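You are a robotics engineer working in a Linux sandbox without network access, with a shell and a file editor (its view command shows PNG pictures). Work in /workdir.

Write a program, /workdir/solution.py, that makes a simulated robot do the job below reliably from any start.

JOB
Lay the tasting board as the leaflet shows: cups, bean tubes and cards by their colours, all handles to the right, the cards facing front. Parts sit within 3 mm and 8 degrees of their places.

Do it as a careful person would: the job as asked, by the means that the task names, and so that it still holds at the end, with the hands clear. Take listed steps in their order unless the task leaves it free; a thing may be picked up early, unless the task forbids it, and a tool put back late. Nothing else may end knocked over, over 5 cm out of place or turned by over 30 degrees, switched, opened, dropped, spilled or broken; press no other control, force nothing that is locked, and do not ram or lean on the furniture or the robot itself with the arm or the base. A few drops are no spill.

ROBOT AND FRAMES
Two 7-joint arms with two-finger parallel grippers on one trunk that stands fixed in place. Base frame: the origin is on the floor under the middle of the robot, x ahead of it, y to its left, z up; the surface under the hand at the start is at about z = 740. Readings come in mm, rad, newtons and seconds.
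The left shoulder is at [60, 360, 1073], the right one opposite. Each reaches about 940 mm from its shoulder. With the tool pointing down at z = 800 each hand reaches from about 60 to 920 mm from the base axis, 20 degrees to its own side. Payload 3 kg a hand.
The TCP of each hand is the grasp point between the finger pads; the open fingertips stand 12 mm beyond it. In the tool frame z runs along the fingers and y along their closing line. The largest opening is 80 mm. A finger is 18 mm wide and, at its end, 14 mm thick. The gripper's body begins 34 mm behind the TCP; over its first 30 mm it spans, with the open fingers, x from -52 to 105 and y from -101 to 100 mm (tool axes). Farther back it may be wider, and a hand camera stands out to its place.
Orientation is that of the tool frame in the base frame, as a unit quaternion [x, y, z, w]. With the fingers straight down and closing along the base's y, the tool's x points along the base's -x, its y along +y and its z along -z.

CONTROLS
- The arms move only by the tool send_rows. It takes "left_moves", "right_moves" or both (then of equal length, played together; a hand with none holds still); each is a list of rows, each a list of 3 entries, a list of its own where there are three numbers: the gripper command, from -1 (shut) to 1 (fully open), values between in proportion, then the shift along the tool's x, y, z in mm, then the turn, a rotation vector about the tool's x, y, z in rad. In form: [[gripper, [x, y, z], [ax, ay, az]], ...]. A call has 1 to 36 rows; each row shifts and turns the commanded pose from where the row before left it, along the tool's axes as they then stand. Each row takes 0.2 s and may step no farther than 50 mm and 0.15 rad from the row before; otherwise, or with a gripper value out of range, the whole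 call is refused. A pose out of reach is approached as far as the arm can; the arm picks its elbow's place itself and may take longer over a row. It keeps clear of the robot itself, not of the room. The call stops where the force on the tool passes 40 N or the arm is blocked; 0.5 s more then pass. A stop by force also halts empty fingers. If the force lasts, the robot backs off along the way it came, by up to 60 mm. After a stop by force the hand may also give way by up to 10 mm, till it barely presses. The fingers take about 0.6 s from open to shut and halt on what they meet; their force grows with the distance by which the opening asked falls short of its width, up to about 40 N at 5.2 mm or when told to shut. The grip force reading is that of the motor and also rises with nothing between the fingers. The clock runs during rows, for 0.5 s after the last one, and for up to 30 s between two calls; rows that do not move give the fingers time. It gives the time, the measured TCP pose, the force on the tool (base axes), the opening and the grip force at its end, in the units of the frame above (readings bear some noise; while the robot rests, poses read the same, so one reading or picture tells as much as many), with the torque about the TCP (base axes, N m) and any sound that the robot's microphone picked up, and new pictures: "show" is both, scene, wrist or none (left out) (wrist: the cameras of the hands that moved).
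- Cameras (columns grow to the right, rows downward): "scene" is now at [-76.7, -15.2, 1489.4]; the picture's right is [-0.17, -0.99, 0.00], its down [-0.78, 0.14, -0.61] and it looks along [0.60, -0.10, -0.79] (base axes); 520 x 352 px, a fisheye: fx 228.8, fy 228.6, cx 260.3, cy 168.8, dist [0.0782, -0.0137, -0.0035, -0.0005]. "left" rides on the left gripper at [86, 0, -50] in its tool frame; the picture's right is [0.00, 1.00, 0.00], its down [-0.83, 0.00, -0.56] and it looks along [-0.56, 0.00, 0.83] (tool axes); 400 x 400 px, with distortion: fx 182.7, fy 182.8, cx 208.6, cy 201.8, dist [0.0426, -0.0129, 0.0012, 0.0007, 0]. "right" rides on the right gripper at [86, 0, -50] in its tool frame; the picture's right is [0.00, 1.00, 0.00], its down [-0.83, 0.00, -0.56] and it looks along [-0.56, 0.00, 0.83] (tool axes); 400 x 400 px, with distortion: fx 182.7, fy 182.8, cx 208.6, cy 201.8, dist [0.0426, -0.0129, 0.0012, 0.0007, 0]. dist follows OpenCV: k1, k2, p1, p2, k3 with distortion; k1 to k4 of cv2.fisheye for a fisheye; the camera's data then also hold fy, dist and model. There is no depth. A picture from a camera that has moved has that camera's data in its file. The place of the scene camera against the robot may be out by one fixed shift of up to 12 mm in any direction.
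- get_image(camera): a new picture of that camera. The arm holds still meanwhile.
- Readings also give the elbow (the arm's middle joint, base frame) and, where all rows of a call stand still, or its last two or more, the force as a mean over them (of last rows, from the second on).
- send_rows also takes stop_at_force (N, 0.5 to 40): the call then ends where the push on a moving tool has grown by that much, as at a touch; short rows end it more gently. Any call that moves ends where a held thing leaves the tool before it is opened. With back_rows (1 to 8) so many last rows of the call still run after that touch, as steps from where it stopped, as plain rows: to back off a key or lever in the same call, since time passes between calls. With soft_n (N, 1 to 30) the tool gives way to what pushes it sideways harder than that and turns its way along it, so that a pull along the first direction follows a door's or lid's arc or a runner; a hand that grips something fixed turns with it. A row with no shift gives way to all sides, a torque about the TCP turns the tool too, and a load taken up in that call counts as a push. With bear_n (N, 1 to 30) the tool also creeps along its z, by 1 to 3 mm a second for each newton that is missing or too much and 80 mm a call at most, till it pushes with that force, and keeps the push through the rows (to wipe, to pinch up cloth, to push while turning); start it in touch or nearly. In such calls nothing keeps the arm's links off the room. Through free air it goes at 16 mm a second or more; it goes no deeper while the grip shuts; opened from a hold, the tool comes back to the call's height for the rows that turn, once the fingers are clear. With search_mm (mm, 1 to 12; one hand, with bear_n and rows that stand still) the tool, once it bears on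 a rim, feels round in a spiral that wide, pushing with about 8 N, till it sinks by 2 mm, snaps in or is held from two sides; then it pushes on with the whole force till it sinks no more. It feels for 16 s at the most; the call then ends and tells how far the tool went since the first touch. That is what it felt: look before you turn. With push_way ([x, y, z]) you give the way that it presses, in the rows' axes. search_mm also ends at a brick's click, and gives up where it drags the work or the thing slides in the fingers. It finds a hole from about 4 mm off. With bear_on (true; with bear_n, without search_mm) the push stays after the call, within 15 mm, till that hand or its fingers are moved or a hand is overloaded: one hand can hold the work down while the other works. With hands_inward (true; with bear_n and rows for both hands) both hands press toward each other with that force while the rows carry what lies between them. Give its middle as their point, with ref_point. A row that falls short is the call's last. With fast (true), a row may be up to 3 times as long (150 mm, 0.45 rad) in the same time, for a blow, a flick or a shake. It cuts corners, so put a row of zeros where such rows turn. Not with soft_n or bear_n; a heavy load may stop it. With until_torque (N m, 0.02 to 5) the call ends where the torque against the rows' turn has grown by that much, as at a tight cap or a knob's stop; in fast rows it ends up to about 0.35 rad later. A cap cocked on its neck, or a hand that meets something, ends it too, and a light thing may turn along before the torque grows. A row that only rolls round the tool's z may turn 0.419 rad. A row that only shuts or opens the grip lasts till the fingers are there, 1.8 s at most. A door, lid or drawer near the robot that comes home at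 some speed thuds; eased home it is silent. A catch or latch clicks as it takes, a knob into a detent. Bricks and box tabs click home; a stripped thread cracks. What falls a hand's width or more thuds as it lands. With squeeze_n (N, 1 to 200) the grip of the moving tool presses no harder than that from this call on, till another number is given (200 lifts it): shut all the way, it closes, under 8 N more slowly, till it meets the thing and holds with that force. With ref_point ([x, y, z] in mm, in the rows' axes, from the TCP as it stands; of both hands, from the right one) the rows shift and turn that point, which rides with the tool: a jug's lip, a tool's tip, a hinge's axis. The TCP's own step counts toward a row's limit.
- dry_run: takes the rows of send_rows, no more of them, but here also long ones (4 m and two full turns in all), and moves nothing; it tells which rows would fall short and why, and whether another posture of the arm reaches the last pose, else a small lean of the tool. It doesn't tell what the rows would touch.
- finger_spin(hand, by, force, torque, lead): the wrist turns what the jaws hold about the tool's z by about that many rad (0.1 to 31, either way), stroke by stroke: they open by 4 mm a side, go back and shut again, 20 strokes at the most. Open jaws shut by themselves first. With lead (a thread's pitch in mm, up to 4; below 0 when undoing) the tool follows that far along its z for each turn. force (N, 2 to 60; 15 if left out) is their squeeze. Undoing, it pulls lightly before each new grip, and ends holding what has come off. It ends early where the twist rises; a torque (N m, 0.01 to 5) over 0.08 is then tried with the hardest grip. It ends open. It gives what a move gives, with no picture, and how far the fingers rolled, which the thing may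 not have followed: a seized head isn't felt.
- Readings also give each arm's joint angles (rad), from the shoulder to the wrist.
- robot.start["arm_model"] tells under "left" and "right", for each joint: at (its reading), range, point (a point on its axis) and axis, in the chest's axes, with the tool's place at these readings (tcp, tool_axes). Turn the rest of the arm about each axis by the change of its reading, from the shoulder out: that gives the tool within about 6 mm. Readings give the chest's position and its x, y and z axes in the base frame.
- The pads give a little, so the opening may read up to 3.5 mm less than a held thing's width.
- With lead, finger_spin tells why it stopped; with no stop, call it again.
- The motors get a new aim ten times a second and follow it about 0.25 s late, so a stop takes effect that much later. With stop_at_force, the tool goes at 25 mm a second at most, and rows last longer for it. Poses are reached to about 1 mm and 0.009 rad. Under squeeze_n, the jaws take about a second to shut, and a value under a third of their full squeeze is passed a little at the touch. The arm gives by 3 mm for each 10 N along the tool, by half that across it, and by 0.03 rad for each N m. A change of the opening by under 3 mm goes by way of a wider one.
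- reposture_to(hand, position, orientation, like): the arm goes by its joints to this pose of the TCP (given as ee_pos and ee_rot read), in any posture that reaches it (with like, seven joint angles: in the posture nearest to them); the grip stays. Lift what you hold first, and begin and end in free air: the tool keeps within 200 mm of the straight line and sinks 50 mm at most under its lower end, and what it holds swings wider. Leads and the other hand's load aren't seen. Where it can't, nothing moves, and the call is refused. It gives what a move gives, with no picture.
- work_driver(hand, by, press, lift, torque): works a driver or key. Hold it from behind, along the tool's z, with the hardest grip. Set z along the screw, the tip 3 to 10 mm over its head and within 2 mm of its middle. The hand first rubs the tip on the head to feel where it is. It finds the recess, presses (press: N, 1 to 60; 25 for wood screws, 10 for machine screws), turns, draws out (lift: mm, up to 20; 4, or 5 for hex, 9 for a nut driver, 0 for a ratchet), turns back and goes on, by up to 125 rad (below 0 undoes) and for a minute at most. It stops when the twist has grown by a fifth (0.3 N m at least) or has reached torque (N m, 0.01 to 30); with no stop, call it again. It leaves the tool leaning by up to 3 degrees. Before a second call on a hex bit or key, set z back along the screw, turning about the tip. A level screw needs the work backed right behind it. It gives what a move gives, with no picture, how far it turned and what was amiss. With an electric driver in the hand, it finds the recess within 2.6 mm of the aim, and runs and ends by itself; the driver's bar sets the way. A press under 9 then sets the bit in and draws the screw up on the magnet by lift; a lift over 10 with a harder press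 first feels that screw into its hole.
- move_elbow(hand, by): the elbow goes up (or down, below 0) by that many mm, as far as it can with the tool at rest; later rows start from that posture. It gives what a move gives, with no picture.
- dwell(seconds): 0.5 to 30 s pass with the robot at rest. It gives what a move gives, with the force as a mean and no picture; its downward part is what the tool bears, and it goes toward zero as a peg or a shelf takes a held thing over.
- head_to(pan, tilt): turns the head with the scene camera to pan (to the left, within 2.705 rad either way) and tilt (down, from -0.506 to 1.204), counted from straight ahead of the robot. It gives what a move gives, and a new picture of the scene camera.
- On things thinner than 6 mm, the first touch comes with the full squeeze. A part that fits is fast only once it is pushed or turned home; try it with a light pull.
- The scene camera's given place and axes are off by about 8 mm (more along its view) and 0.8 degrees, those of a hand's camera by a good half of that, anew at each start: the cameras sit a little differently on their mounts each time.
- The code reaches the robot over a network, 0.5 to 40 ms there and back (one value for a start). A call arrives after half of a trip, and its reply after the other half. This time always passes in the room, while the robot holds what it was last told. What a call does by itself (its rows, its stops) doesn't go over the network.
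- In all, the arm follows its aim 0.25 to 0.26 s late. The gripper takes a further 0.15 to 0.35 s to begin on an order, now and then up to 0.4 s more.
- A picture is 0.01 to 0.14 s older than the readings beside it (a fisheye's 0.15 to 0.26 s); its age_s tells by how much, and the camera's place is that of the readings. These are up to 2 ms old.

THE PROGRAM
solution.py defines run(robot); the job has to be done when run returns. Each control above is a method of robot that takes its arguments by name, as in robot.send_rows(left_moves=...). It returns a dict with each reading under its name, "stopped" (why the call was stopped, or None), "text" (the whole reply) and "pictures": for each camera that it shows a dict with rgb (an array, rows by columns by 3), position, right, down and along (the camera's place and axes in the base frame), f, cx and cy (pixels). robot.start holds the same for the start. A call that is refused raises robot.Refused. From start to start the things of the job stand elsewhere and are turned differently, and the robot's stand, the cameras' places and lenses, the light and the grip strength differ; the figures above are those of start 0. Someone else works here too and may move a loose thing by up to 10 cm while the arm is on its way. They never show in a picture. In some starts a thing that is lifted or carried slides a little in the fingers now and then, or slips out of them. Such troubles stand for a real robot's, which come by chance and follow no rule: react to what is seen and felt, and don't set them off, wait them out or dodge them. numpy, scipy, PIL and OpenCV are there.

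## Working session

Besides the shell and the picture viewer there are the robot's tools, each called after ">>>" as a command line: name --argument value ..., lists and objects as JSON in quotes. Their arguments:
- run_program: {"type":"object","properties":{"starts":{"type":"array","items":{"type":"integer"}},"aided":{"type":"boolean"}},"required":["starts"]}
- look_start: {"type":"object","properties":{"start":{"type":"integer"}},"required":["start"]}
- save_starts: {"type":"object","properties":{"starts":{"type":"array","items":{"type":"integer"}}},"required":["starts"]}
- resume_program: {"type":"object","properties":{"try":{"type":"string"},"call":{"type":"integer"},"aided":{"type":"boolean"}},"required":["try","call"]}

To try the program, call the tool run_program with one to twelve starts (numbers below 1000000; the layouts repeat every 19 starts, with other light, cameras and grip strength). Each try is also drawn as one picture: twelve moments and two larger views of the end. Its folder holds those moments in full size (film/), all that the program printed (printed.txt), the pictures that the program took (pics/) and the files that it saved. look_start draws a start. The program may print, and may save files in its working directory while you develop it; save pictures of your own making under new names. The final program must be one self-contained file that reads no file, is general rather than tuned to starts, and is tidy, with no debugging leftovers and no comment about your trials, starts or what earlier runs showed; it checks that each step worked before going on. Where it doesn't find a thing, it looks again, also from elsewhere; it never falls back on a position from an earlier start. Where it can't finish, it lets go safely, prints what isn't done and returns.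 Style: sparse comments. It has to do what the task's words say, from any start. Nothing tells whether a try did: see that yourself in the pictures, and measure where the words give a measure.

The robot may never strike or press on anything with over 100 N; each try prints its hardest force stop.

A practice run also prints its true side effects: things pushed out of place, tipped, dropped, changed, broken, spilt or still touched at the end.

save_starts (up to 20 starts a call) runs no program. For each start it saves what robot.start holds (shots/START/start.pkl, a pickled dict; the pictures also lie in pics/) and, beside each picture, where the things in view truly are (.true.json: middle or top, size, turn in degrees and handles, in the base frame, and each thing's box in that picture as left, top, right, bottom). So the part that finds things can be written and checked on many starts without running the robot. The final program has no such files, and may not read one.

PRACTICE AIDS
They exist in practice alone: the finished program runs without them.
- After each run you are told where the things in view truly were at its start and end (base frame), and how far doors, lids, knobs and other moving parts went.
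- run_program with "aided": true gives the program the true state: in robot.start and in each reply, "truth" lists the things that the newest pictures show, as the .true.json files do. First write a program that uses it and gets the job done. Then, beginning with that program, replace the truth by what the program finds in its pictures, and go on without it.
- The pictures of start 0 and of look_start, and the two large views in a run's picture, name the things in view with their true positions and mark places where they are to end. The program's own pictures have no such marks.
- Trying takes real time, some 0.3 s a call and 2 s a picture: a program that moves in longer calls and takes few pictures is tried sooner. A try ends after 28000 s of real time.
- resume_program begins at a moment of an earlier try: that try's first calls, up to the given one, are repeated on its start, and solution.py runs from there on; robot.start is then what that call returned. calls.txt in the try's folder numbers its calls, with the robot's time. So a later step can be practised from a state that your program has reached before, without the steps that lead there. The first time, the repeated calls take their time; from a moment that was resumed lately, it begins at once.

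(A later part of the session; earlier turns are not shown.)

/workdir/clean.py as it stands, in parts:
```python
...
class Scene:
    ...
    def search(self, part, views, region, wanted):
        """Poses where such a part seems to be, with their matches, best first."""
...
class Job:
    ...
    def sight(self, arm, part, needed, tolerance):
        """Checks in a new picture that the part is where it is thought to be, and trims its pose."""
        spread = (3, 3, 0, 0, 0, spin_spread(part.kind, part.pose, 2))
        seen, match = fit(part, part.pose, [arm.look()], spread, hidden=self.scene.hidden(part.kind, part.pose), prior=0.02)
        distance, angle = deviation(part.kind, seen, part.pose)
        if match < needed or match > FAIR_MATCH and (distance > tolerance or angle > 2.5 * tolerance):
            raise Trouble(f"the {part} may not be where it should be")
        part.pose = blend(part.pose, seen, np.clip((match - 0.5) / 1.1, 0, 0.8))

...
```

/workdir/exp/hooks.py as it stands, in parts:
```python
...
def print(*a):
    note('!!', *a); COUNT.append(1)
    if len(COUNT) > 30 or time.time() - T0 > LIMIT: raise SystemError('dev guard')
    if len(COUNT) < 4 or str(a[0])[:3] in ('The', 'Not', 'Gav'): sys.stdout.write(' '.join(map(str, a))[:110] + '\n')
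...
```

```bash
cd /workdir; for s in 69 76 79 84; do echo "=== $s"; grep -E "^(!!|== (nudge|DIG)|real|REVIEWED \[\(|TOPP|== plan.*card|  search.*card|  measure.*card.*d \[[0-9]{2})" runs/036_start$s/trace.txt | sed -e 's/; the commanded pose.*//' -e 's/may not be where it should be/MNB/' -e 's/ shun.*//' -e 's/origin //g' | cut -c1-170 | uniq -c | head -36; done; grep -h "^real" runs/036*/trace.txt; grep -h ELBOW runs/036*/trace.txt | cut -c1-170
```

```text
=== 69
      1   search red card [(138, 528, -273, 748, 0)] 6 s
      1   search green card [(123, 648, -266, 748, 1), (38, 725, 571, 748, 3)] 15 s
      1   search blue card [(125, 407, -279, 748, 0)] 11 s
      1 == plan 119 red card right contact [0.0, 0.0, 56.0] tilt 0.6 0.0 cost 2.7 seat [580.1, 147.2, 750.1] 0.0
      1 == plan 142 green card right contact [0.0, 0.0, 56.0] tilt 1.1 0.0 cost 2.1 seat [590.7, 39.7, 750.1] 0.0
      1 !!DROP green card 51 [640.9, -229.5, 788.1]
      1 !! the right hand holds nothing
      1   search green card [(86, 638, -170, 740, 1), (42, 635, -152, 740, 0)] 1 s
      1 REVIEWED [('green card', [637.0, -170.0, 770.0], 3.0, 90)]
      1 !! dropped
      1 == plan 173 green card right contact [0.0, 0.0, 56.0] tilt 1.2 0.0 cost 0.9 seat [590.7, 39.7, 750.1] 0.0
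      1 REVIEWED [('green card', [592.0, 40.0, 785.0], 21.0, 90)]
      1 !! the green card MNB
      1 == plan 266 blue card right contact [0.0, 0.0, 56.0] tilt 0.4 0.0 cost 1.6 seat [601.4, -67.8, 750.1] 0.0
      1 !!DROP blue tube 84 [544.3, -193.2, 788.5]
      1 !! dropped
      1 !! the left hand holds nothing
      1 REVIEWED [('blue tasting cup', [480.0, 314.0, 768.0], -54.0, 76)]
      1 !! the left arm stopped: stopped in row 8 (left hand): the held thing left the tool
      1 !!DROP blue cup 142 [434.1, 95.1, 831.3]
      1 !! the left hand holds nothing
      1 !! dropped
      1 == plan 717 green card left contact [0.0, 0.0, 56.0] tilt 1.0 0.0 cost 0.0 seat [590.7, 39.7, 750.1] 0.0
      1 !! the green card does not go down
      1   search green card [] 2 s
      1 REVIEWED [('green card', [594.0, 45.0, 787.0], -66.0, 74)]
      1 !! the green card does not go down
      1   search green card [] 5 s
      1   search green card [] 6 s
      1   search green card [] 5 s
      1   search green card [] 2 s
      1   search green card [] 6 s
      1   search green card [] 5 s
      1   search green card [] 2 s
      1   search green card [] 7 s
      1   search green card [] 5 s
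=== 76
      1   search red card [(130, 591, -315, 748, 0)] 13 s
      1   search green card [(123, 710, -316, 748, 0)] 17 s
      1   search blue card [(112, 470, -315, 748, 0)] 11 s
      1 == plan 140 red card right contact [0.0, 0.0, 56.0] tilt 0.7 0.0 cost 2.5 seat [672.3, 85.4, 749.9] 0.0
      1 == plan 163 green card right contact [0.0, 0.0, 56.0] tilt 0.0 0.0 cost 1.8 seat [673.7, -22.6, 749.9] 0.0
      1 !!DROP green card 61 [680.6, -81.2, 789.1]
      1 !! the right hand holds nothing
      1   search green card [] 2 s
      1 !! dropped
      1   search green card [] 6 s
      1   search green card [] 10 s
      1 == plan 316 blue card right contact [0.0, 0.0, 52.0] tilt 15.0 15.0 cost 8.7 seat [675.1, -130.6, 749.9] 0.0
      1   search green card [(39, 701, -78, 740, 6)] 2 s
      1 !! the blue card MNB
      1 !!DROP glass 150 [436.3, 152.4, 779.2]
      1 !! the left hand holds nothing
      1   search green card [] 1 s
      1 !! dropped
      1   search green card [] 1 s
      1 !! the glass MNB
      1 !! the left hand holds nothing
      1   search green card [] 1 s
      1 !! the left arm stopped: stopped in row 9 (left hand): the held thing left the tool
      1   search green card [(38, 709, 505, 740, 2)] 1 s
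      1 !! the dish MNB
      1   search green card [(41, 708, 505, 740, 4)] 2 s
      1 !! the dish MNB
      1   search green card [(38, 709, 505, 740, 3)] 2 s
      1 !! the dish MNB
      1   search green card [(41, 709, 506, 740, 2)] 1 s
      1 !! the left hand holds nothing
      1   search green card [(40, 708, 505, 740, 3)] 2 s
      1 !! the dish MNB
      1   search green card [(42, 708, 504, 740, 4)] 3 s
      1 !! the left hand holds nothing
      1   search green card [(40, 709, 505, 740, 3)] 3 s
=== 79
      1   search red card [(139, 576, -170, 748, 0)] 16 s
      1   search green card [(127, 695, -163, 748, 0)] 15 s
      1   search blue card [(116, 456, -177, 748, 0)] 14 s
      1 == plan 102 red card left contact [0.0, 0.0, 56.0] tilt 0.0 0.0 cost 2.8 seat [680.0, 243.7, 750.4] 0.0
      1 == plan 127 green card right contact [0.0, 0.0, 56.0] tilt 0.2 0.0 cost 3.2 seat [675.1, 135.8, 750.4] 0.0
      1 !! the green card MNB
      1 == plan 172 blue card right contact [0.0, 0.0, 56.0] tilt 15.0 15.0 cost 1.6 seat [670.2, 27.9, 750.4] 0.0
      1 !!DROP blue card 55 [617.8, -33.0, 788.1]
      1 !! the right hand holds nothing
      1   search blue card [] 2 s
      1 !! dropped
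      1 !!ELBOW 223 left [305.7, 527.6, 1215.7] [650.3, 703.8, 907.7] 40.3 [-0.665, 0.878, 0.236, 1.127, -0.197, 1.536, 0.002] None False
      2   search blue card [] 2 s
      1 !!DROP dish 150 [545.3, -48.4, 830.6]
      1 !! dropped
      1   search blue card [(133, 570, -16, 772, 82)] 3 s
      1 REVIEWED [('blue card', [595.0, -34.0, 774.0], -122.0, 99)]
      1 !! the dish does not go down
      1 REVIEWED [('blue card', [596.0, -35.0, 773.0], -126.0, 97)]
      1 !! the dish does not go down
      1 REVIEWED [('blue card', [595.0, -36.0, 773.0], -126.0, 97)]
      1 !! the dish does not go down
      1 REVIEWED [('blue card', [596.0, -35.0, 774.0], -128.0, 96)]
      1 !! the dish does not go down
      1 REVIEWED [('blue card', [597.0, -35.0, 773.0], -128.0, 96)]
      1 !! the dish does not go down
      1 REVIEWED [('blue card', [602.0, -40.0, 771.0], -130.0, 95)]
      1 !! the dish does not go down
      1 REVIEWED [('blue card', [606.0, -43.0, 769.0], -131.0, 94)]
      1 !! the dish does not go down
      1 !!DROP red cup 304 [572.3, 329.3, 791.1]
      1 !! the left hand holds nothing
      1 REVIEWED [('red tasting cup', [628.0, 353.0, 768.0], -19.0, 75)]
      1 !! dropped
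      1 !!ELBOW 1757 left [281.8, 476.5, 1282.9] [550.7, 260.5, 819.7] 17.6 [-0.721, 0.684, 0.815, 2.648, 0.073, -0.578, -0.803] None True
      1 !!ELBOW 1766 left [291.6, 464.2, 1278.2] [555.6, 258.3, 810.1] 17.1 [-0.637, 0.682, 0.702, 2.618, -0.058, -0.579, -0.684] None True
=== 84
      1   search red card [(129, 491, -316, 748, 0)] 6 s
      1   search green card [(108, 610, -316, 748, 0)] 10 s
      1   search blue card [(98, 370, -316, 748, 0)] 8 s
      1 == plan 138 red card right contact [0.0, 0.0, 56.0] tilt 0.6 0.0 cost 2.5 seat [576.6, 80.0, 750.2] 0.0
      1 !!DROP red card 57 [561.7, 24.5, 866.0]
      1 !! the right hand holds nothing
      1   search red card [] 3 s
      1 !! dropped
      1   search red card [] 2 s
      1   search red card [] 3 s
      1 == plan 355 green card right contact [0.0, 0.0, 56.0] tilt 30.4 30.0 cost 2.8 seat [576.6, -28.0, 750.2] 0.0
      1 !!DROP green card 141 [609.0, -315.9, 789.6]
      1 !! the right hand holds nothing
      1   search red card [] 1 s
      1   search green card [(117, 610, -317, 748, 0)] 1 s
      1 !! dropped
      1 == plan 385 green card right contact [0.0, 0.0, 56.0] tilt 30.6 30.0 cost 2.8 seat [576.6, -28.0, 750.2] 0.0
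      1 == plan 413 blue card right contact [0.0, 0.0, 56.0] tilt 0.7 0.0 cost 2.4 seat [576.6, -136.0, 750.2] 0.0
      1 !!DROP blue card 152 [559.5, -148.4, 865.1]
      1 !! the right hand holds nothing
      1   search red card [] 2 s
      1   search blue card [(165, 557, -149, 765, 89)] 4 s
      1 !! dropped
      1 == plan 442 blue card right contact [0.0, 0.0, 25.0] tilt 0.0 0.0 cost 3.7 HALT [429.6, -217.0, 765.2] 90.0
      1   measure 165 blue card 163 [494.2, -147.8, 765.2] d [47.9, 179.6]
      1   search red card [] 2 s
      1 REVIEWED [('blue card', [525.0, -148.0, 765.0], -91.0, 90)]
      1 !! the board may not be where the right hand expects it
      1   search red card [] 3 s
      1 == plan 502 blue card right contact [0.0, 0.0, 33.0] tilt 0.0 0.0 cost 4.4 HALT [429.6, -217.0, 765.2] 90.0
      1 == nudge blue card [429.6, -217.2, 765.2] [-19.6, 0.0, 3.9] -0.0
      1   search red card [] 1 s
      1 REVIEWED [('blue card', [448.0, -245.0, 765.0], -180.0, 90)]
      1 == plan 578 blue card right contact [0.0, 0.0, 33.0] tilt 0.0 0.0 cost 3.1 HALT [462.1, -217.1, 765.2] 90.0
      1 !! the board may not be where the right hand expects it
      1   search red card [] 1 s
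real 2030 rss 362 366
real 935 rss 239 120
real 1186 rss 252 164
real 1462 rss 253 214
real 2663 rss 455 570
real 2830 rss 377 471
real 2350 rss 419 502
real 1167 rss 248 141
!!ELBOW 223 left [305.7, 527.6, 1215.7] [650.3, 703.8, 907.7] 40.3 [-0.665, 0.878, 0.236, 1.127, -0.197, 1.536, 0.002] None False
!!ELBOW 1757 left [281.8, 476.5, 1282.9] [550.7, 260.5, 819.7] 17.6 [-0.721, 0.684, 0.815, 2.648, 0.073, -0.578, -0.803] None True
!!ELBOW 1766 left [291.6, 464.2, 1278.2] [555.6, 258.3, 810.1] 17.1 [-0.637, 0.682, 0.702, 2.618, -0.058, -0.579, -0.684] None True
!!ELBOW 1774 left [289.5, 474.0, 1275.8] [555.9, 257.3, 814.8] 17.3 [-0.691, 0.696, 0.777, 2.623, 0.024, -0.571, -0.766] None True
!!ELBOW 1780 left [288.4, 477.7, 1278.3] [553.9, 258.5, 817.2] 17.7 [-0.719, 0.702, 0.813, 2.632, 0.072, -0.574, -0.81] None True
!!ELBOW 1789 left [284.5, 488.4, 1272.2] [555.5, 256.4, 819.3] 16.6 [-0.757, 0.724, 0.852, 2.63, 0.086, -0.569, -0.857] None True
!!ELBOW 1798 left [282.4, 491.5, 1275.4] [555.0, 258.6, 822.3] 16.9 [-0.775, 0.724, 0.86, 2.637, 0.072, -0.574, -0.841] None True
!!ELBOW 1801 left [277.4, 489.3, 1279.2] [556.2, 256.9, 832.9] 16.7 [-0.789, 0.7, 0.881, 2.648, 0.063, -0.574, -0.827] None True
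!!ELBOW 1804 left [276.2, 482.7, 1286.6] [555.7, 259.0, 834.3] 17.1 [-0.773, 0.679, 0.855, 2.653, 0.031, -0.576, -0.78] None True
!!ELBOW 1808 left [271.6, 483.1, 1291.2] [552.5, 256.7, 838.8] 16.8 [-0.791, 0.667, 0.881, 2.665, 0.042, -0.571, -0.787] None True
!!ELBOW 1812 left [275.3, 479.8, 1285.1] [557.9, 259.3, 836.8] 17.2 [-0.768, 0.672, 0.859, 2.649, 0.047, -0.579, -0.789] None True
!!ELBOW 1815 left [279.5, 489.4, 1279.8] [558.1, 259.3, 829.5] 16.4 [-0.78, 0.705, 0.862, 2.639, 0.051, -0.574, -0.822] None True
!!ELBOW 1818 left [270.6, 477.1, 1292.7] [552.0, 257.1, 841.2] 17.5 [-0.775, 0.644, 0.864, 2.67, 0.021, -0.569, -0.745] None True
!!ELBOW 1822 left [272.9, 485.4, 1286.3] [555.7, 255.6, 841.3] 17.5 [-0.796, 0.675, 0.899, 2.66, 0.079, -0.578, -0.815] None True
!!ELBOW 1893 left [290.9, 480.4, 1268.9] [556.2, 256.8, 807.1] 16.9 [-0.7, 0.731, 0.789, 2.611, 0.058, -0.569, -0.819] None True
!!ELBOW 1897 left [289.3, 478.5, 1273.5] [557.4, 257.6, 812.2] 17.4 [-0.695, 0.714, 0.784, 2.616, 0.042, -0.576, -0.791] None True
!!ELBOW 1900 left [291.1, 482.6, 1267.6] [556.4, 257.2, 806.9] 17.0 [-0.71, 0.738, 0.805, 2.609, 0.079, -0.571, -0.843] None True
!!ELBOW 1903 left [288.1, 481.4, 1272.6] [555.5, 257.6, 812.7] 16.8 [-0.709, 0.716, 0.796, 2.621, 0.049, -0.572, -0.808] None True
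!!ELBOW 1911 left [292.7, 478.6, 1271.6] [555.2, 255.1, 807.2] 17.3 [-0.693, 0.728, 0.787, 2.613, 0.059, -0.572, -0.813] None True
!!ELBOW 1915 left [288.8, 484.7, 1267.6] [557.0, 259.5, 811.1] 16.5 [-0.731, 0.735, 0.82, 2.616, 0.082, -0.571, -0.855] None True
!!ELBOW 1918 left [292.6, 475.8, 1272.9] [557.9, 254.8, 810.0] 17.2 [-0.695, 0.726, 0.791, 2.609, 0.058, -0.574, -0.813] None True
!!ELBOW 1921 left [287.9, 478.9, 1274.7] [555.8, 258.7, 810.1] 16.8 [-0.703, 0.717, 0.789, 2.618, 0.047, -0.567, -0.805] None True
!!ELBOW 1925 left [285.8, 476.3, 1277.0] [554.1, 256.2, 815.9] 17.4 [-0.705, 0.702, 0.798, 2.63, 0.047, -0.576, -0.792] None True
!!ELBOW 1934 left [293.8, 470.2, 1272.9] [557.6, 258.4, 801.8] 16.3 [-0.632, 0.71, 0.693, 2.601, -0.061, -0.572, -0.702] None True
!!ELBOW 1937 left [294.7, 462.7, 1275.6] [559.2, 257.7, 807.2] 17.1 [-0.623, 0.688, 0.689, 2.602, -0.065, -0.567, -0.674] None True
!!ELBOW 1940 left [287.2, 461.3, 1281.8] [553.6, 256.8, 815.8] 17.2 [-0.637, 0.66, 0.705, 2.63, -0.07, -0.574, -0.66] None True
!!ELBOW 1944 left [290.0, 457.8, 1280.9] [556.6, 254.7, 812.5] 17.5 [-0.625, 0.674, 0.71, 2.618, -0.03, -0.576, -0.693] None True
!!ELBOW 1948 left [291.0, 468.1, 1277.3] [555.6, 259.9, 808.3] 17.0 [-0.651, 0.689, 0.714, 2.616, -0.045, -0.569, -0.7] None True
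!!ELBOW 2009 left [263.1, 392.9, 1324.2] [555.3, 279.5, 840.1] -145.1 [-0.319, 0.447, 0.438, 2.672, 0.012, -0.569, -3.421] None True
!!ELBOW 509 right [14.9, -534.6, 1347.1] [377.8, -222.5, 1084.5] -24.2 [1.077, -0.785, -0.56, 2.635, -0.469, 1.239, 0.016] None False
!!ELBOW 591 right [1.3, -559.2, 1326.7] [380.3, -261.4, 1099.8] -20.8 [1.051, -0.881, -0.599, 2.627, -0.524, 1.328, 0.023] None False
```

```bash
cd /workdir && awk '/^== plan 442/{f=1} f' runs/036_start84/trace.txt | grep -v "search red card\|measure.* green card\|elbow\|  off" | sed -e 's/; the commanded pose.*//' -e 's/may not be where it should be/MNB/' -e 's/ took.*//' -e 's/origin //g' | cut -c1-150 | head -90; grep -E "^(== plan|== DIG|== nudge|!!|  measure).*blue card" runs/036_start84/trace.txt | tail -22 | cut -c1-150
```

```text
== plan 442 blue card right contact [0.0, 0.0, 25.0] tilt 0.0 0.0 cost 3.7 HALT [429.6, -217.0, 765.2] 90.0 shun 0
   sight 157 blue card m 129 d [0.5, 0.2]
   down 0.7 [-0.0, -0.3] 
   sight 158 blue card m 83 d [1.2, 0.6]
   load 159 m [145, 148] d [0.5, -0.8, -0.2] 0.5 w 59.2
   board fit 1 55 [0.3, 4.7]
   load 160 m [85, 154] d [-0.2, 0.8, 0.5] 3.6 w 59.0
   board fit 1 61 [-0.5, 0.2]
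   down -1.1 [0.2, -1.1] 
   down 2.0 [-0.3, 0.0] stop
  measure 165 blue card 163 [494.2, -147.8, 765.2] d [47.9, 179.6]
REVIEWED [('blue card', [525.0, -148.0, 765.0], -91.0, 90)]
!! the board may not be where the right hand expects it
   board fit 6 90 [0.1, -0.0]
   board fit 6 37 [-1.2, 3.9]
   board fit 6 90 [-1.3, 3.9]
  measure 171 blue card 158 [494.2, -147.9, 765.2] d [0.1, 0.3]
  measure 171 glass 92 [337.0, -90.7, 740.2] d [0.3, 0.0]
== plan 502 blue card right contact [0.0, 0.0, 33.0] tilt 0.0 0.0 cost 4.4 HALT [429.6, -217.0, 765.2] 90.0 shun 1
   sight 172 blue card m 127 d [0.6, 0.0]
   down 0.7 [-0.6, 1.0] 
   sight 173 blue card m 81 d [0.7, 0.1]
   load 174 m [128, 130] d [1.2, 0.7, -1.2] 0.7 w 59.2
   board fit 1 95 [0.1, 0.7]
   down -0.0 [1.1, -0.8] 
   down 3.6 [-0.3, -0.4] stop
   sight 175 blue card m 127 d [1.0, 0.0]
== nudge blue card [429.6, -217.2, 765.2] [-19.6, 0.0, 3.9] -0.0
   down 4.2 [1.6, -0.2] stop
  measure 180 blue card 145 [448.1, -214.4, 765.2] d [1.5, 0.8]
  measure 180 green tube 109 [390.6, -395.2, 748.2] d [0.1, 0.0]
  measure 180 blue tube 105 [495.6, -395.3, 748.2] d [0.4, 0.0]
  measure 180 glass 92 [337.3, -90.3, 740.2] d [0.5, 0.0]
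REVIEWED [('blue card', [448.0, -245.0, 765.0], -180.0, 90)]
== plan 578 blue card right contact [0.0, 0.0, 33.0] tilt 0.0 0.0 cost 3.1 HALT [462.1, -217.1, 765.2] 90.0 shun 9
   sight 181 blue card m 134 d [0.1, 0.4]
   down 0.8 [0.2, -0.1] 
   sight 182 blue card m 88 d [0.5, 0.7]
   load 183 m [145, 145] d [-0.6, -0.5, -0.2] 0.3 w 59.1
   board fit 1 50 [0.1, 3.3]
   load 184 m [142, 142] d [-0.6, 0.1, -0.3] 0.1 w 59.1
   board fit 1 48 [0.0, 4.6]
!! the board may not be where the right hand expects it
   down 29.5 [0.0, 0.0] stop
  measure 189 blue card 143 [448.4, -213.7, 765.2] d [1.4, 0.8]
  measure 189 green tube 110 [390.4, -395.2, 748.2] d [0.2, 0.0]
  measure 189 blue tube 104 [495.6, -395.2, 748.2] d [0.1, 0.0]
  measure 189 glass 91 [337.0, -90.1, 740.2] d [0.3, 0.0]
REVIEWED [('blue card', [448.0, -245.0, 765.0], -179.0, 90)]
!! the board may not be where the right hand expects it
   board fit 6 89 [-0.0, -0.1]
   board fit 6 34 [-1.2, -0.1]
   board fit 6 89 [-1.4, -0.1]
  measure 195 blue card 150 [449.6, -275.5, 766.9] d [47.8, 179.8]
  measure 195 glass 89 [337.0, -90.7, 740.2] d [0.7, 0.0]
== plan 632 blue card right contact [0.0, 0.0, 33.0] tilt 0.5 0.0 cost 4.6 HALT [429.6, -217.1, 765.2] 90.0 shun 10
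   sight 196 blue card m 140 d [0.8, 0.0]
   down 1.7 [0.1, -0.0] 
   sight 197 blue card m 157 d [0.5, 0.0]
  measure 202 blue card 143 [443.4, -215.0, 765.2] d [47.9, 179.1]
  measure 202 green tube 113 [390.6, -395.2, 748.2] d [0.1, 0.0]
  measure 202 blue tube 108 [495.6, -395.3, 748.2] d [0.1, 0.0]
REVIEWED [('blue card', [443.0, -246.0, 765.0], 180.0, 90)]
!! the right hand holds nothing
== plan 655 blue card right contact [0.0, 0.0, 56.0] tilt 30.0 60.0 cost 53.5 seat [576.6, -136.2, 750.2] 0.0 shun 11
   sight 203 blue card m 102 d [0.6, 0.9]
   down -0.2 [0.6, -0.5] 
   sight 204 blue card m 28 d [3.8, 0.3]
   load 205 m [72, 95] d [-7.5, 0.0, 1.0] 3.2 w 59.5
   board fit 1 85 [-0.0, 0.7]
   down 0.9 [-0.7, 0.4] 
   down -0.5 [-0.6, -0.3] 
   sight 206 blue card m 65 d [0.9, 0.4]
== plan 681 blue card right contact [0.0, 0.0, 56.0] tilt 0.0 0.0 cost 0.5 seat [576.6, -136.2, 750.2] 0.0 shun 11
   sight 207 blue card m 126 d [0.9, 0.2]
   down -0.8 [-0.2, 0.4] 
   sight 208 blue card m 153 d [0.4, 0.2]
   load 209 m [56, 140] d [1.1, 0.2, 10.1] 0.7 w 58.9
   board fit 1 67 [0.4, 0.3]
   down -0.1 [0.4, 0.6] 
   down 3.4 [-0.5, 0.5] stop
   sight 210 blue card m 124 d [0.5, 0.4]
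== plan 704 red tube right contact [0.0, 0.0, 64.0] tilt 30.0 30.0 cost 2.7 seat [524.6, 51.9, 746.2] 0.0 shun 11
   sight 211 red tube m 76 d [0.9, 0.0]
   down 1.0 [-0.3, 0.1] 
   sight 212 red tube m 80 d [0.2, 0.0]
   load 213 m [51, 47] d [0.0, 0.0, 0.0] 0.0 w 21.2
   board fit 1 60 [-0.7, 0.5]
   down -0.2 [-0.1, -0.8] 
   down 3.0 [-0.5, 0.2] stop
== plan 502 blue card right contact [0.0, 0.0, 33.0] tilt 0.0 0.0 cost 4.4 HALT [429.6, -217.0, 765.2] 90.0 shun 1 took 2.7 real 1030
== nudge blue card [429.6, -217.2, 765.2] [-19.6, 0.0, 3.9] -0.0
  measure 180 blue card 145 [448.1, -214.4, 765.2] d [1.5, 0.8]
== plan 578 blue card right contact [0.0, 0.0, 33.0] tilt 0.0 0.0 cost 3.1 HALT [462.1, -217.1, 765.2] 90.0 shun 9 took 1.3 real 1091
  measure 189 blue card 143 [448.4, -213.7, 765.2] d [1.4, 0.8]
  measure 195 blue card 150 [449.6, -275.5, 766.9] d [47.8, 179.8]
== plan 632 blue card right contact [0.0, 0.0, 33.0] tilt 0.5 0.0 cost 4.6 HALT [429.6, -217.1, 765.2] 90.0 shun 10 took 2.9 real 1161
  measure 202 blue card 143 [443.4, -215.0, 765.2] d [47.9, 179.1]
== plan 655 blue card right contact [0.0, 0.0, 56.0] tilt 30.0 60.0 cost 53.5 seat [576.6, -136.2, 750.2] 0.0 shun 11 took 1.6 real 1187
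== plan 681 blue card right contact [0.0, 0.0, 56.0] tilt 0.0 0.0 cost 0.5 seat [576.6, -136.2, 750.2] 0.0 shun 11 took 0.2 real 1219
  measure 250 blue card 62 [577.2, -136.1, 750.2] d [0.6, 179.9]
== plan 926 blue card right contact [0.0, 0.0, 56.0] tilt 0.8 0.0 cost 0.5 seat [576.7, -136.0, 750.2] 0.0 shun 12 took 3.2 real 1524
  measure 296 blue card 20 [577.1, -136.1, 749.5] d [0.9, 0.7]
  measure 301 blue card 106 [577.1, -135.7, 750.2] d [0.8, 0.1]
== plan 1344 blue card right contact [0.0, 0.0, 56.0] tilt 0.1 0.0 cost 0.5 seat [576.7, -136.0, 750.2] 0.0 shun 12 took 2.1 real 1923
  measure 362 blue card 74 [579.8, -135.4, 750.4] d [2.4, 179.7]
!! the blue card may not be where it should be
== plan 1376 blue card right contact [0.0, 0.0, 56.0] tilt 6.2 0.0 cost 0.5 seat [576.7, -136.0, 750.2] 0.0 shun 12 took 1.8 real 1963
  measure 371 blue card 5 [575.1, -136.2, 750.7] d [1.6, 3.4]
  measure 434 blue card 105 [576.7, -136.8, 750.2] d [1.5, 1.2]
== plan 1698 blue card right contact [0.0, 0.0, 56.0] tilt 0.0 0.0 cost 0.5 seat [576.7, -136.1, 750.2] 0.0 shun 12 took 2.3 real 2256
  measure 501 blue card 62 [576.5, -136.4, 750.2] d [0.9, 179.7]
```

```bash
cd /workdir && python - <<'EOF'
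import glob,collections,re
C=collections.Counter(); N=collections.Counter(); S=collections.Counter(); runs=0
for f in sorted(glob.glob('runs/*/trace.txt')):
    kind=None; n=0
    for line in open(f):
        if line.startswith('== plan'):
            m=re.search(r'(card|tube|glass|dish|cup|spoon)',line); kind=m.group(1); N[kind]+=1; n+=1
        if 'left the tool' in line and line.startswith('!! '): C[kind]+=1; print(f.split('/')[1],kind,n,end='; ')
        m=re.match(r'\s+load \d+ m \[.*\] d \[(.*), (.*), (.*)\] ([\d.]+)',line)
        if m and (abs(float(m.group(3)))>3): S[kind]+=1
    runs+=n>10
print(); print(runs,N,C,S)
EOF
```

```text
014_start0 tube 4; 014_start0 tube 6; 018_start9 tube 5; 020_start26 cup 14; 025_start27 tube 4; 026_start25 card 1; 026_start25 spoon 17; 026_start25 spoon 19; 026_start30 spoon 16; 027_start30 None 0; 030_start30 dish 1; 032_start34 spoon 21; 032_start38 spoon 17; 035_start54 tube 5; 035_start54 spoon 18; 035_start56 cup 18; 036_start69 cup 16; 036_start74 card 7; 036_start76 dish 12; 036_start76 cup 22; 036_start76 cup 24; 036_start76 spoon 31; 
49 Counter({'spoon': 296, 'card': 206, 'tube': 202, 'cup': 200, 'glass': 190, 'dish': 139}) Counter({'spoon': 7, 'tube': 5, 'cup': 5, 'card': 2, 'dish': 2, None: 1}) Counter({'dish': 10, 'card': 8, 'spoon': 6, 'tube': 5, 'glass': 2, 'cup': 1})
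```

```bash
cd /workdir && F() { grep -v "search .* card\|measure.* card\|elbow\|  off\|ELBOW\|board fit" | sed -e 's/; the commanded pose.*//' -e 's/may not be where it should be/MNB/' -e 's/ took.*//' -e 's/origin //g' -e 's/contact //' | cut -c1-140; }; awk '/^== plan.*dish/{f=1} /^== plan.*cup/{if(f) exit} f' runs/036_start76/trace.txt | F | grep -v "measure.*\(tube\|glass\|cup\)" | head -75
```

```text
== plan 545 dish left [0.0, 0.0, 29.0] tilt 0.0 0.0 cost 2.9 seat [556.2, -216.1, 753.9] 0.0 shun 0
   sight 169 dish m 79 d [1.1, 0.0]
   down 0.1 [-0.6, -0.8] 
   sight 170 dish m 147 d [0.4, 0.0]
!! the left hand holds nothing
REVIEWED []
!! the left arm stopped: stopped in row 9 (left hand): the held thing left the tool
== plan 575 dish left [0.0, 0.0, 29.0] tilt 0.2 0.0 cost 3.0 seat [556.2, -216.1, 753.9] 0.0 shun 0
   sight 176 dish m 19 d [1.4, 0.0]
REVIEWED []
!! the dish MNB
== plan 600 dish left [0.0, 0.0, 29.0] tilt 0.2 0.0 cost 3.0 seat [556.2, -216.1, 753.9] 0.0 shun 0
   sight 187 dish m 14 d [0.5, 0.0]
REVIEWED []
!! the dish MNB
== plan 625 dish left [0.0, 0.0, 29.0] tilt 0.2 0.0 cost 3.0 seat [556.2, -216.1, 753.9] 0.0 shun 0
   sight 198 dish m 16 d [2.5, 0.0]
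REVIEWED []
!! the dish MNB
== plan 650 dish left [0.0, 0.0, 29.0] tilt 0.2 0.0 cost 3.0 seat [556.2, -216.1, 753.9] 0.0 shun 0
   sight 209 dish m 15 d [1.9, 0.0]
   down -0.4 [0.8, 0.0] 
   sight 210 dish m 23 d [3.1, 0.0]
REVIEWED []
!! the left hand holds nothing
== plan 684 dish left [0.0, 0.0, 29.0] tilt 0.2 0.0 cost 3.0 seat [556.2, -216.1, 753.9] 0.0 shun 1
   sight 221 dish m 4 d [1.9, 0.0]
REVIEWED []
!! the dish MNB
== plan 709 dish left [0.0, 0.0, 29.0] tilt 0.2 0.0 cost 3.0 seat [556.2, -216.1, 753.9] 0.0 shun 1
   sight 232 dish m 11 d [3.0, 0.0]
   down -0.3 [-0.1, 0.4] 
   sight 233 dish m 6 d [1.9, 0.0]
REVIEWED []
!! the left hand holds nothing
== plan 743 dish left [0.0, 0.0, 29.0] tilt 0.2 0.0 cost 3.0 seat [556.2, -216.1, 753.9] 0.0 shun 2
   sight 244 dish m 13 d [0.1, 0.0]
   down 0.1 [0.1, -1.0] 
   sight 245 dish m 10 d [1.6, 0.0]
  search dish [(108, 807, 335, 740, 0)] 1 s
REVIEWED []
!! the left hand holds nothing
== plan 780 dish left [0.0, 0.0, 29.0] tilt 0.0 0.0 cost 2.9 seat [556.2, -216.1, 753.9] 0.0 shun 3
   sight 256 dish m 62 d [1.3, 0.0]
   down -0.6 [-0.0, 0.3] 
   sight 257 dish m 154 d [0.7, 0.0]
   load 258 m [159, 158] d [0.2, 0.3, -0.2] 0.4 w 48.5
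   down 0.1 [1.0, 0.2] 
   down 3.1 [-0.0, -0.2] stop
   sight 259 dish m 101 d [0.4, 0.0]
```

```bash
cd /workdir && F() { grep -v "search .* card\|measure.* card\|elbow\|  off\|ELBOW\|board fit" | sed -e 's/; the commanded pose.*//' -e 's/may not be where it should be/MNB/' -e 's/ took.*//' -e 's/origin //g' -e 's/contact //' | cut -c1-140; }; awk '/DROP red cup/{f=1} f' runs/036_start79/trace.txt | F | grep -v "measure.*\(tube\|glass\|dish\)\|   down\|sight" | head -50; echo; awk '/^== plan.*dish/{f=1} /DROP red cup/{exit} f' runs/036_start79/trace.txt | grep -E "^(== |!!|  search)" | sed -e 's/ took.*//' | cut -c1-130 | head -24
```

```text
!!DROP red cup 304 [572.3, 329.3, 791.1]
!! the left hand holds nothing
  measure 308 red cup 2 [572.1, 326.3, 789.9] d [3.4, 2.7]
  measure 308 blue cup 96 [567.5, 500.4, 748.4] d [0.7, 1.2]
  search red cup [(86, 610, 332, 767, 78)] 7 s
REVIEWED [('red tasting cup', [628.0, 353.0, 768.0], -19.0, 75)]
!! dropped
== plan 1740 red cup left [0.0, 0.0, 41.0] tilt 38.6 40.0 cost 3.5 seat [560.6, 255.2, 754.4] 0.0 shun 7
   load 311 m [59, 59] d [0.0, 0.0, 0.0] 0.0 w 55.2
   load 312 m [51, 62] d [0.0, 0.0, 0.0] 0.0 w 55.2
   load 313 m [42, 62] d [3.1, 0.0, 0.9] 1.8 w 54.8
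   load 314 m [72, 72] d [0.0, 0.0, 0.0] 0.0 w 54.8
   load 315 m [65, 65] d [0.0, 0.0, 0.0] 0.0 w 54.8
   load 316 m [55, 53] d [0.0, 0.0, 0.0] 0.0 w 54.8
   load 317 m [52, 54] d [0.0, 0.0, 0.0] 0.0 w 54.8
   load 318 m [44, 59] d [-3.0, -0.2, 1.3] 3.2 w 54.8
   load 319 m [61, 62] d [0.0, 0.0, 0.0] 0.0 w 54.8
  measure 324 red cup 76 [611.4, 332.6, 767.4] d [0.9, 1.5]
  measure 324 blue cup 96 [567.2, 500.3, 748.4] d [0.3, 1.6]
REVIEWED [('red tasting cup', [629.0, 353.0, 768.0], -17.0, 75)]
!! the red cup does not go down
  measure 330 red cup 67 [612.1, 332.5, 767.4] d [0.2, 1.5]
== plan 1876 red cup left [0.0, 0.0, 30.0] tilt 38.6 40.0 cost 4.0 seat [560.5, 255.2, 754.4] 0.0 shun 8
   load 333 m [38, 45] d [0.0, 0.0, 0.0] 0.0 w 53.9
   load 334 m [47, 47] d [0.0, 0.0, 0.0] 0.0 w 53.9
   load 335 m [44, 47] d [0.0, 0.0, 0.0] 0.0 w 53.9
   load 336 m [48, 48] d [0.0, 0.0, 0.0] 0.0 w 53.9
   load 337 m [50, 50] d [0.0, 0.0, 0.0] 0.0 w 53.9
   load 338 m [41, 47] d [0.0, 0.0, 0.0] 0.0 w 53.9
   load 339 m [42, 44] d [0.0, 0.0, 0.0] 0.0 w 53.9
   load 340 m [41, 42] d [0.0, 0.0, 0.0] 0.0 w 53.9
   load 341 m [54, 55] d [0.0, 0.0, 0.0] 0.0 w 53.9
  measure 346 red cup 75 [610.2, 333.0, 767.4] d [0.8, 1.5]
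  measure 346 blue cup 97 [567.3, 500.3, 748.4] d [0.0, 0.5]
REVIEWED [('red tasting cup', [628.0, 354.0, 768.0], -17.0, 75)]
!! the red cup does not go down
  measure 352 red cup 73 [611.4, 332.8, 767.4] d [0.4, 2.1]
== plan 1994 red cup left [0.0, 0.0, 41.0] tilt 28.6 50.0 cost 5.2 seat [560.6, 255.1, 754.4] 0.0 shun 9
   load 355 m [85, 89] d [-1.2, -0.4, -0.1] 0.3 w 54.4
  measure 360 red cup 90 [610.7, 332.8, 767.2] d [1.4, 7.7]
  measure 360 blue cup 96 [567.2, 500.3, 748.4] d [0.1, 0.4]
REVIEWED [('red tasting cup', [628.0, 353.0, 768.0], -14.0, 75)]
!! the left arm stopped: out of reach
== plan 2037 green cup left [0.0, 0.0, 46.0] tilt 0.0 0.0 cost 2.3 seat [555.8, 147.2, 754.4] 0.0 shun 10
   load 363 m [81, 82] d [-0.2, 0.6, -0.2] 0.4 w 55.0
== plan 2060 blue cup left [0.0, 0.0, 46.0] tilt 15.0 15.0 cost 2.5 seat [550.9, 39.3, 754.4] 0.0 shun 10
   load 367 m [73, 74] d [0.0, 0.0, 0.0] 0.0 w 54.8
== plan 2083 red cup left [0.0, 0.0, 46.0] tilt 60.6 15.0 cost 4.8 seat [560.6, 255.1, 754.4] 0.0 shun 10
   load 371 m [63, 63] d [0.0, 0.0, 0.0] 0.0 w 55.1
== plan 2110 spoon right [37.0, 0.0, 2.2] tilt 0.0 6.0 cost 4.9 seat [511.4, 251.3, 761.9] 0.0 shun 10

== plan 512 dish left contact [0.0, 0.0, 29.0] tilt 0.0 0.0 cost 2.2 seat [546.6, -50.6, 754.4] 0.0 shun 0
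!!DROP dish 150 [545.3, -48.4, 830.6]
!! dropped
  search blue card [(133, 570, -16, 772, 82)] 3 s
  search dish [(221, 547, -51, 761, 15)] 1 s
!! the dish does not go down
== plan 678 dish right contact [0.0, 0.0, 29.0] tilt 17.0 0.0 cost 0.2 seat [546.8, -50.6, 754.4] 0.0 shun 1
!! the dish does not go down
== plan 841 dish right contact [0.0, 0.0, 29.0] tilt 2.1 15.0 cost 0.6 seat [546.8, -50.5, 754.4] 0.0 shun 2
!! the dish does not go down
== plan 991 dish right contact [0.0, 0.0, 29.0] tilt 2.0 15.0 cost 0.6 seat [546.7, -50.6, 754.4] 0.0 shun 3
!! the dish does not go down
== plan 1146 dish right contact [0.0, 0.0, 34.0] tilt 16.4 0.0 cost 0.6 seat [546.7, -50.5, 754.4] 0.0 shun 4
!! the dish does not go down
== plan 1296 dish left contact [0.0, 0.0, 29.0] tilt 16.6 0.0 cost 0.6 seat [546.7, -50.4, 754.4] 0.0 shun 5
!! the dish does not go down
== plan 1470 dish right contact [0.0, 0.0, 29.0] tilt 4.1 15.0 cost 0.6 seat [546.8, -50.5, 754.4] 0.0 shun 6
!! the dish does not go down
== plan 1621 dish right contact [0.0, 0.0, 34.0] tilt 17.0 0.0 cost 0.6 seat [546.9, -50.5, 754.4] 0.0 shun 7
== plan 1707 red cup left contact [0.0, 0.0, 41.0] tilt 15.0 15.0 cost 1.5 seat [560.6, 255.2, 754.4] 0.0 shun 7
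```

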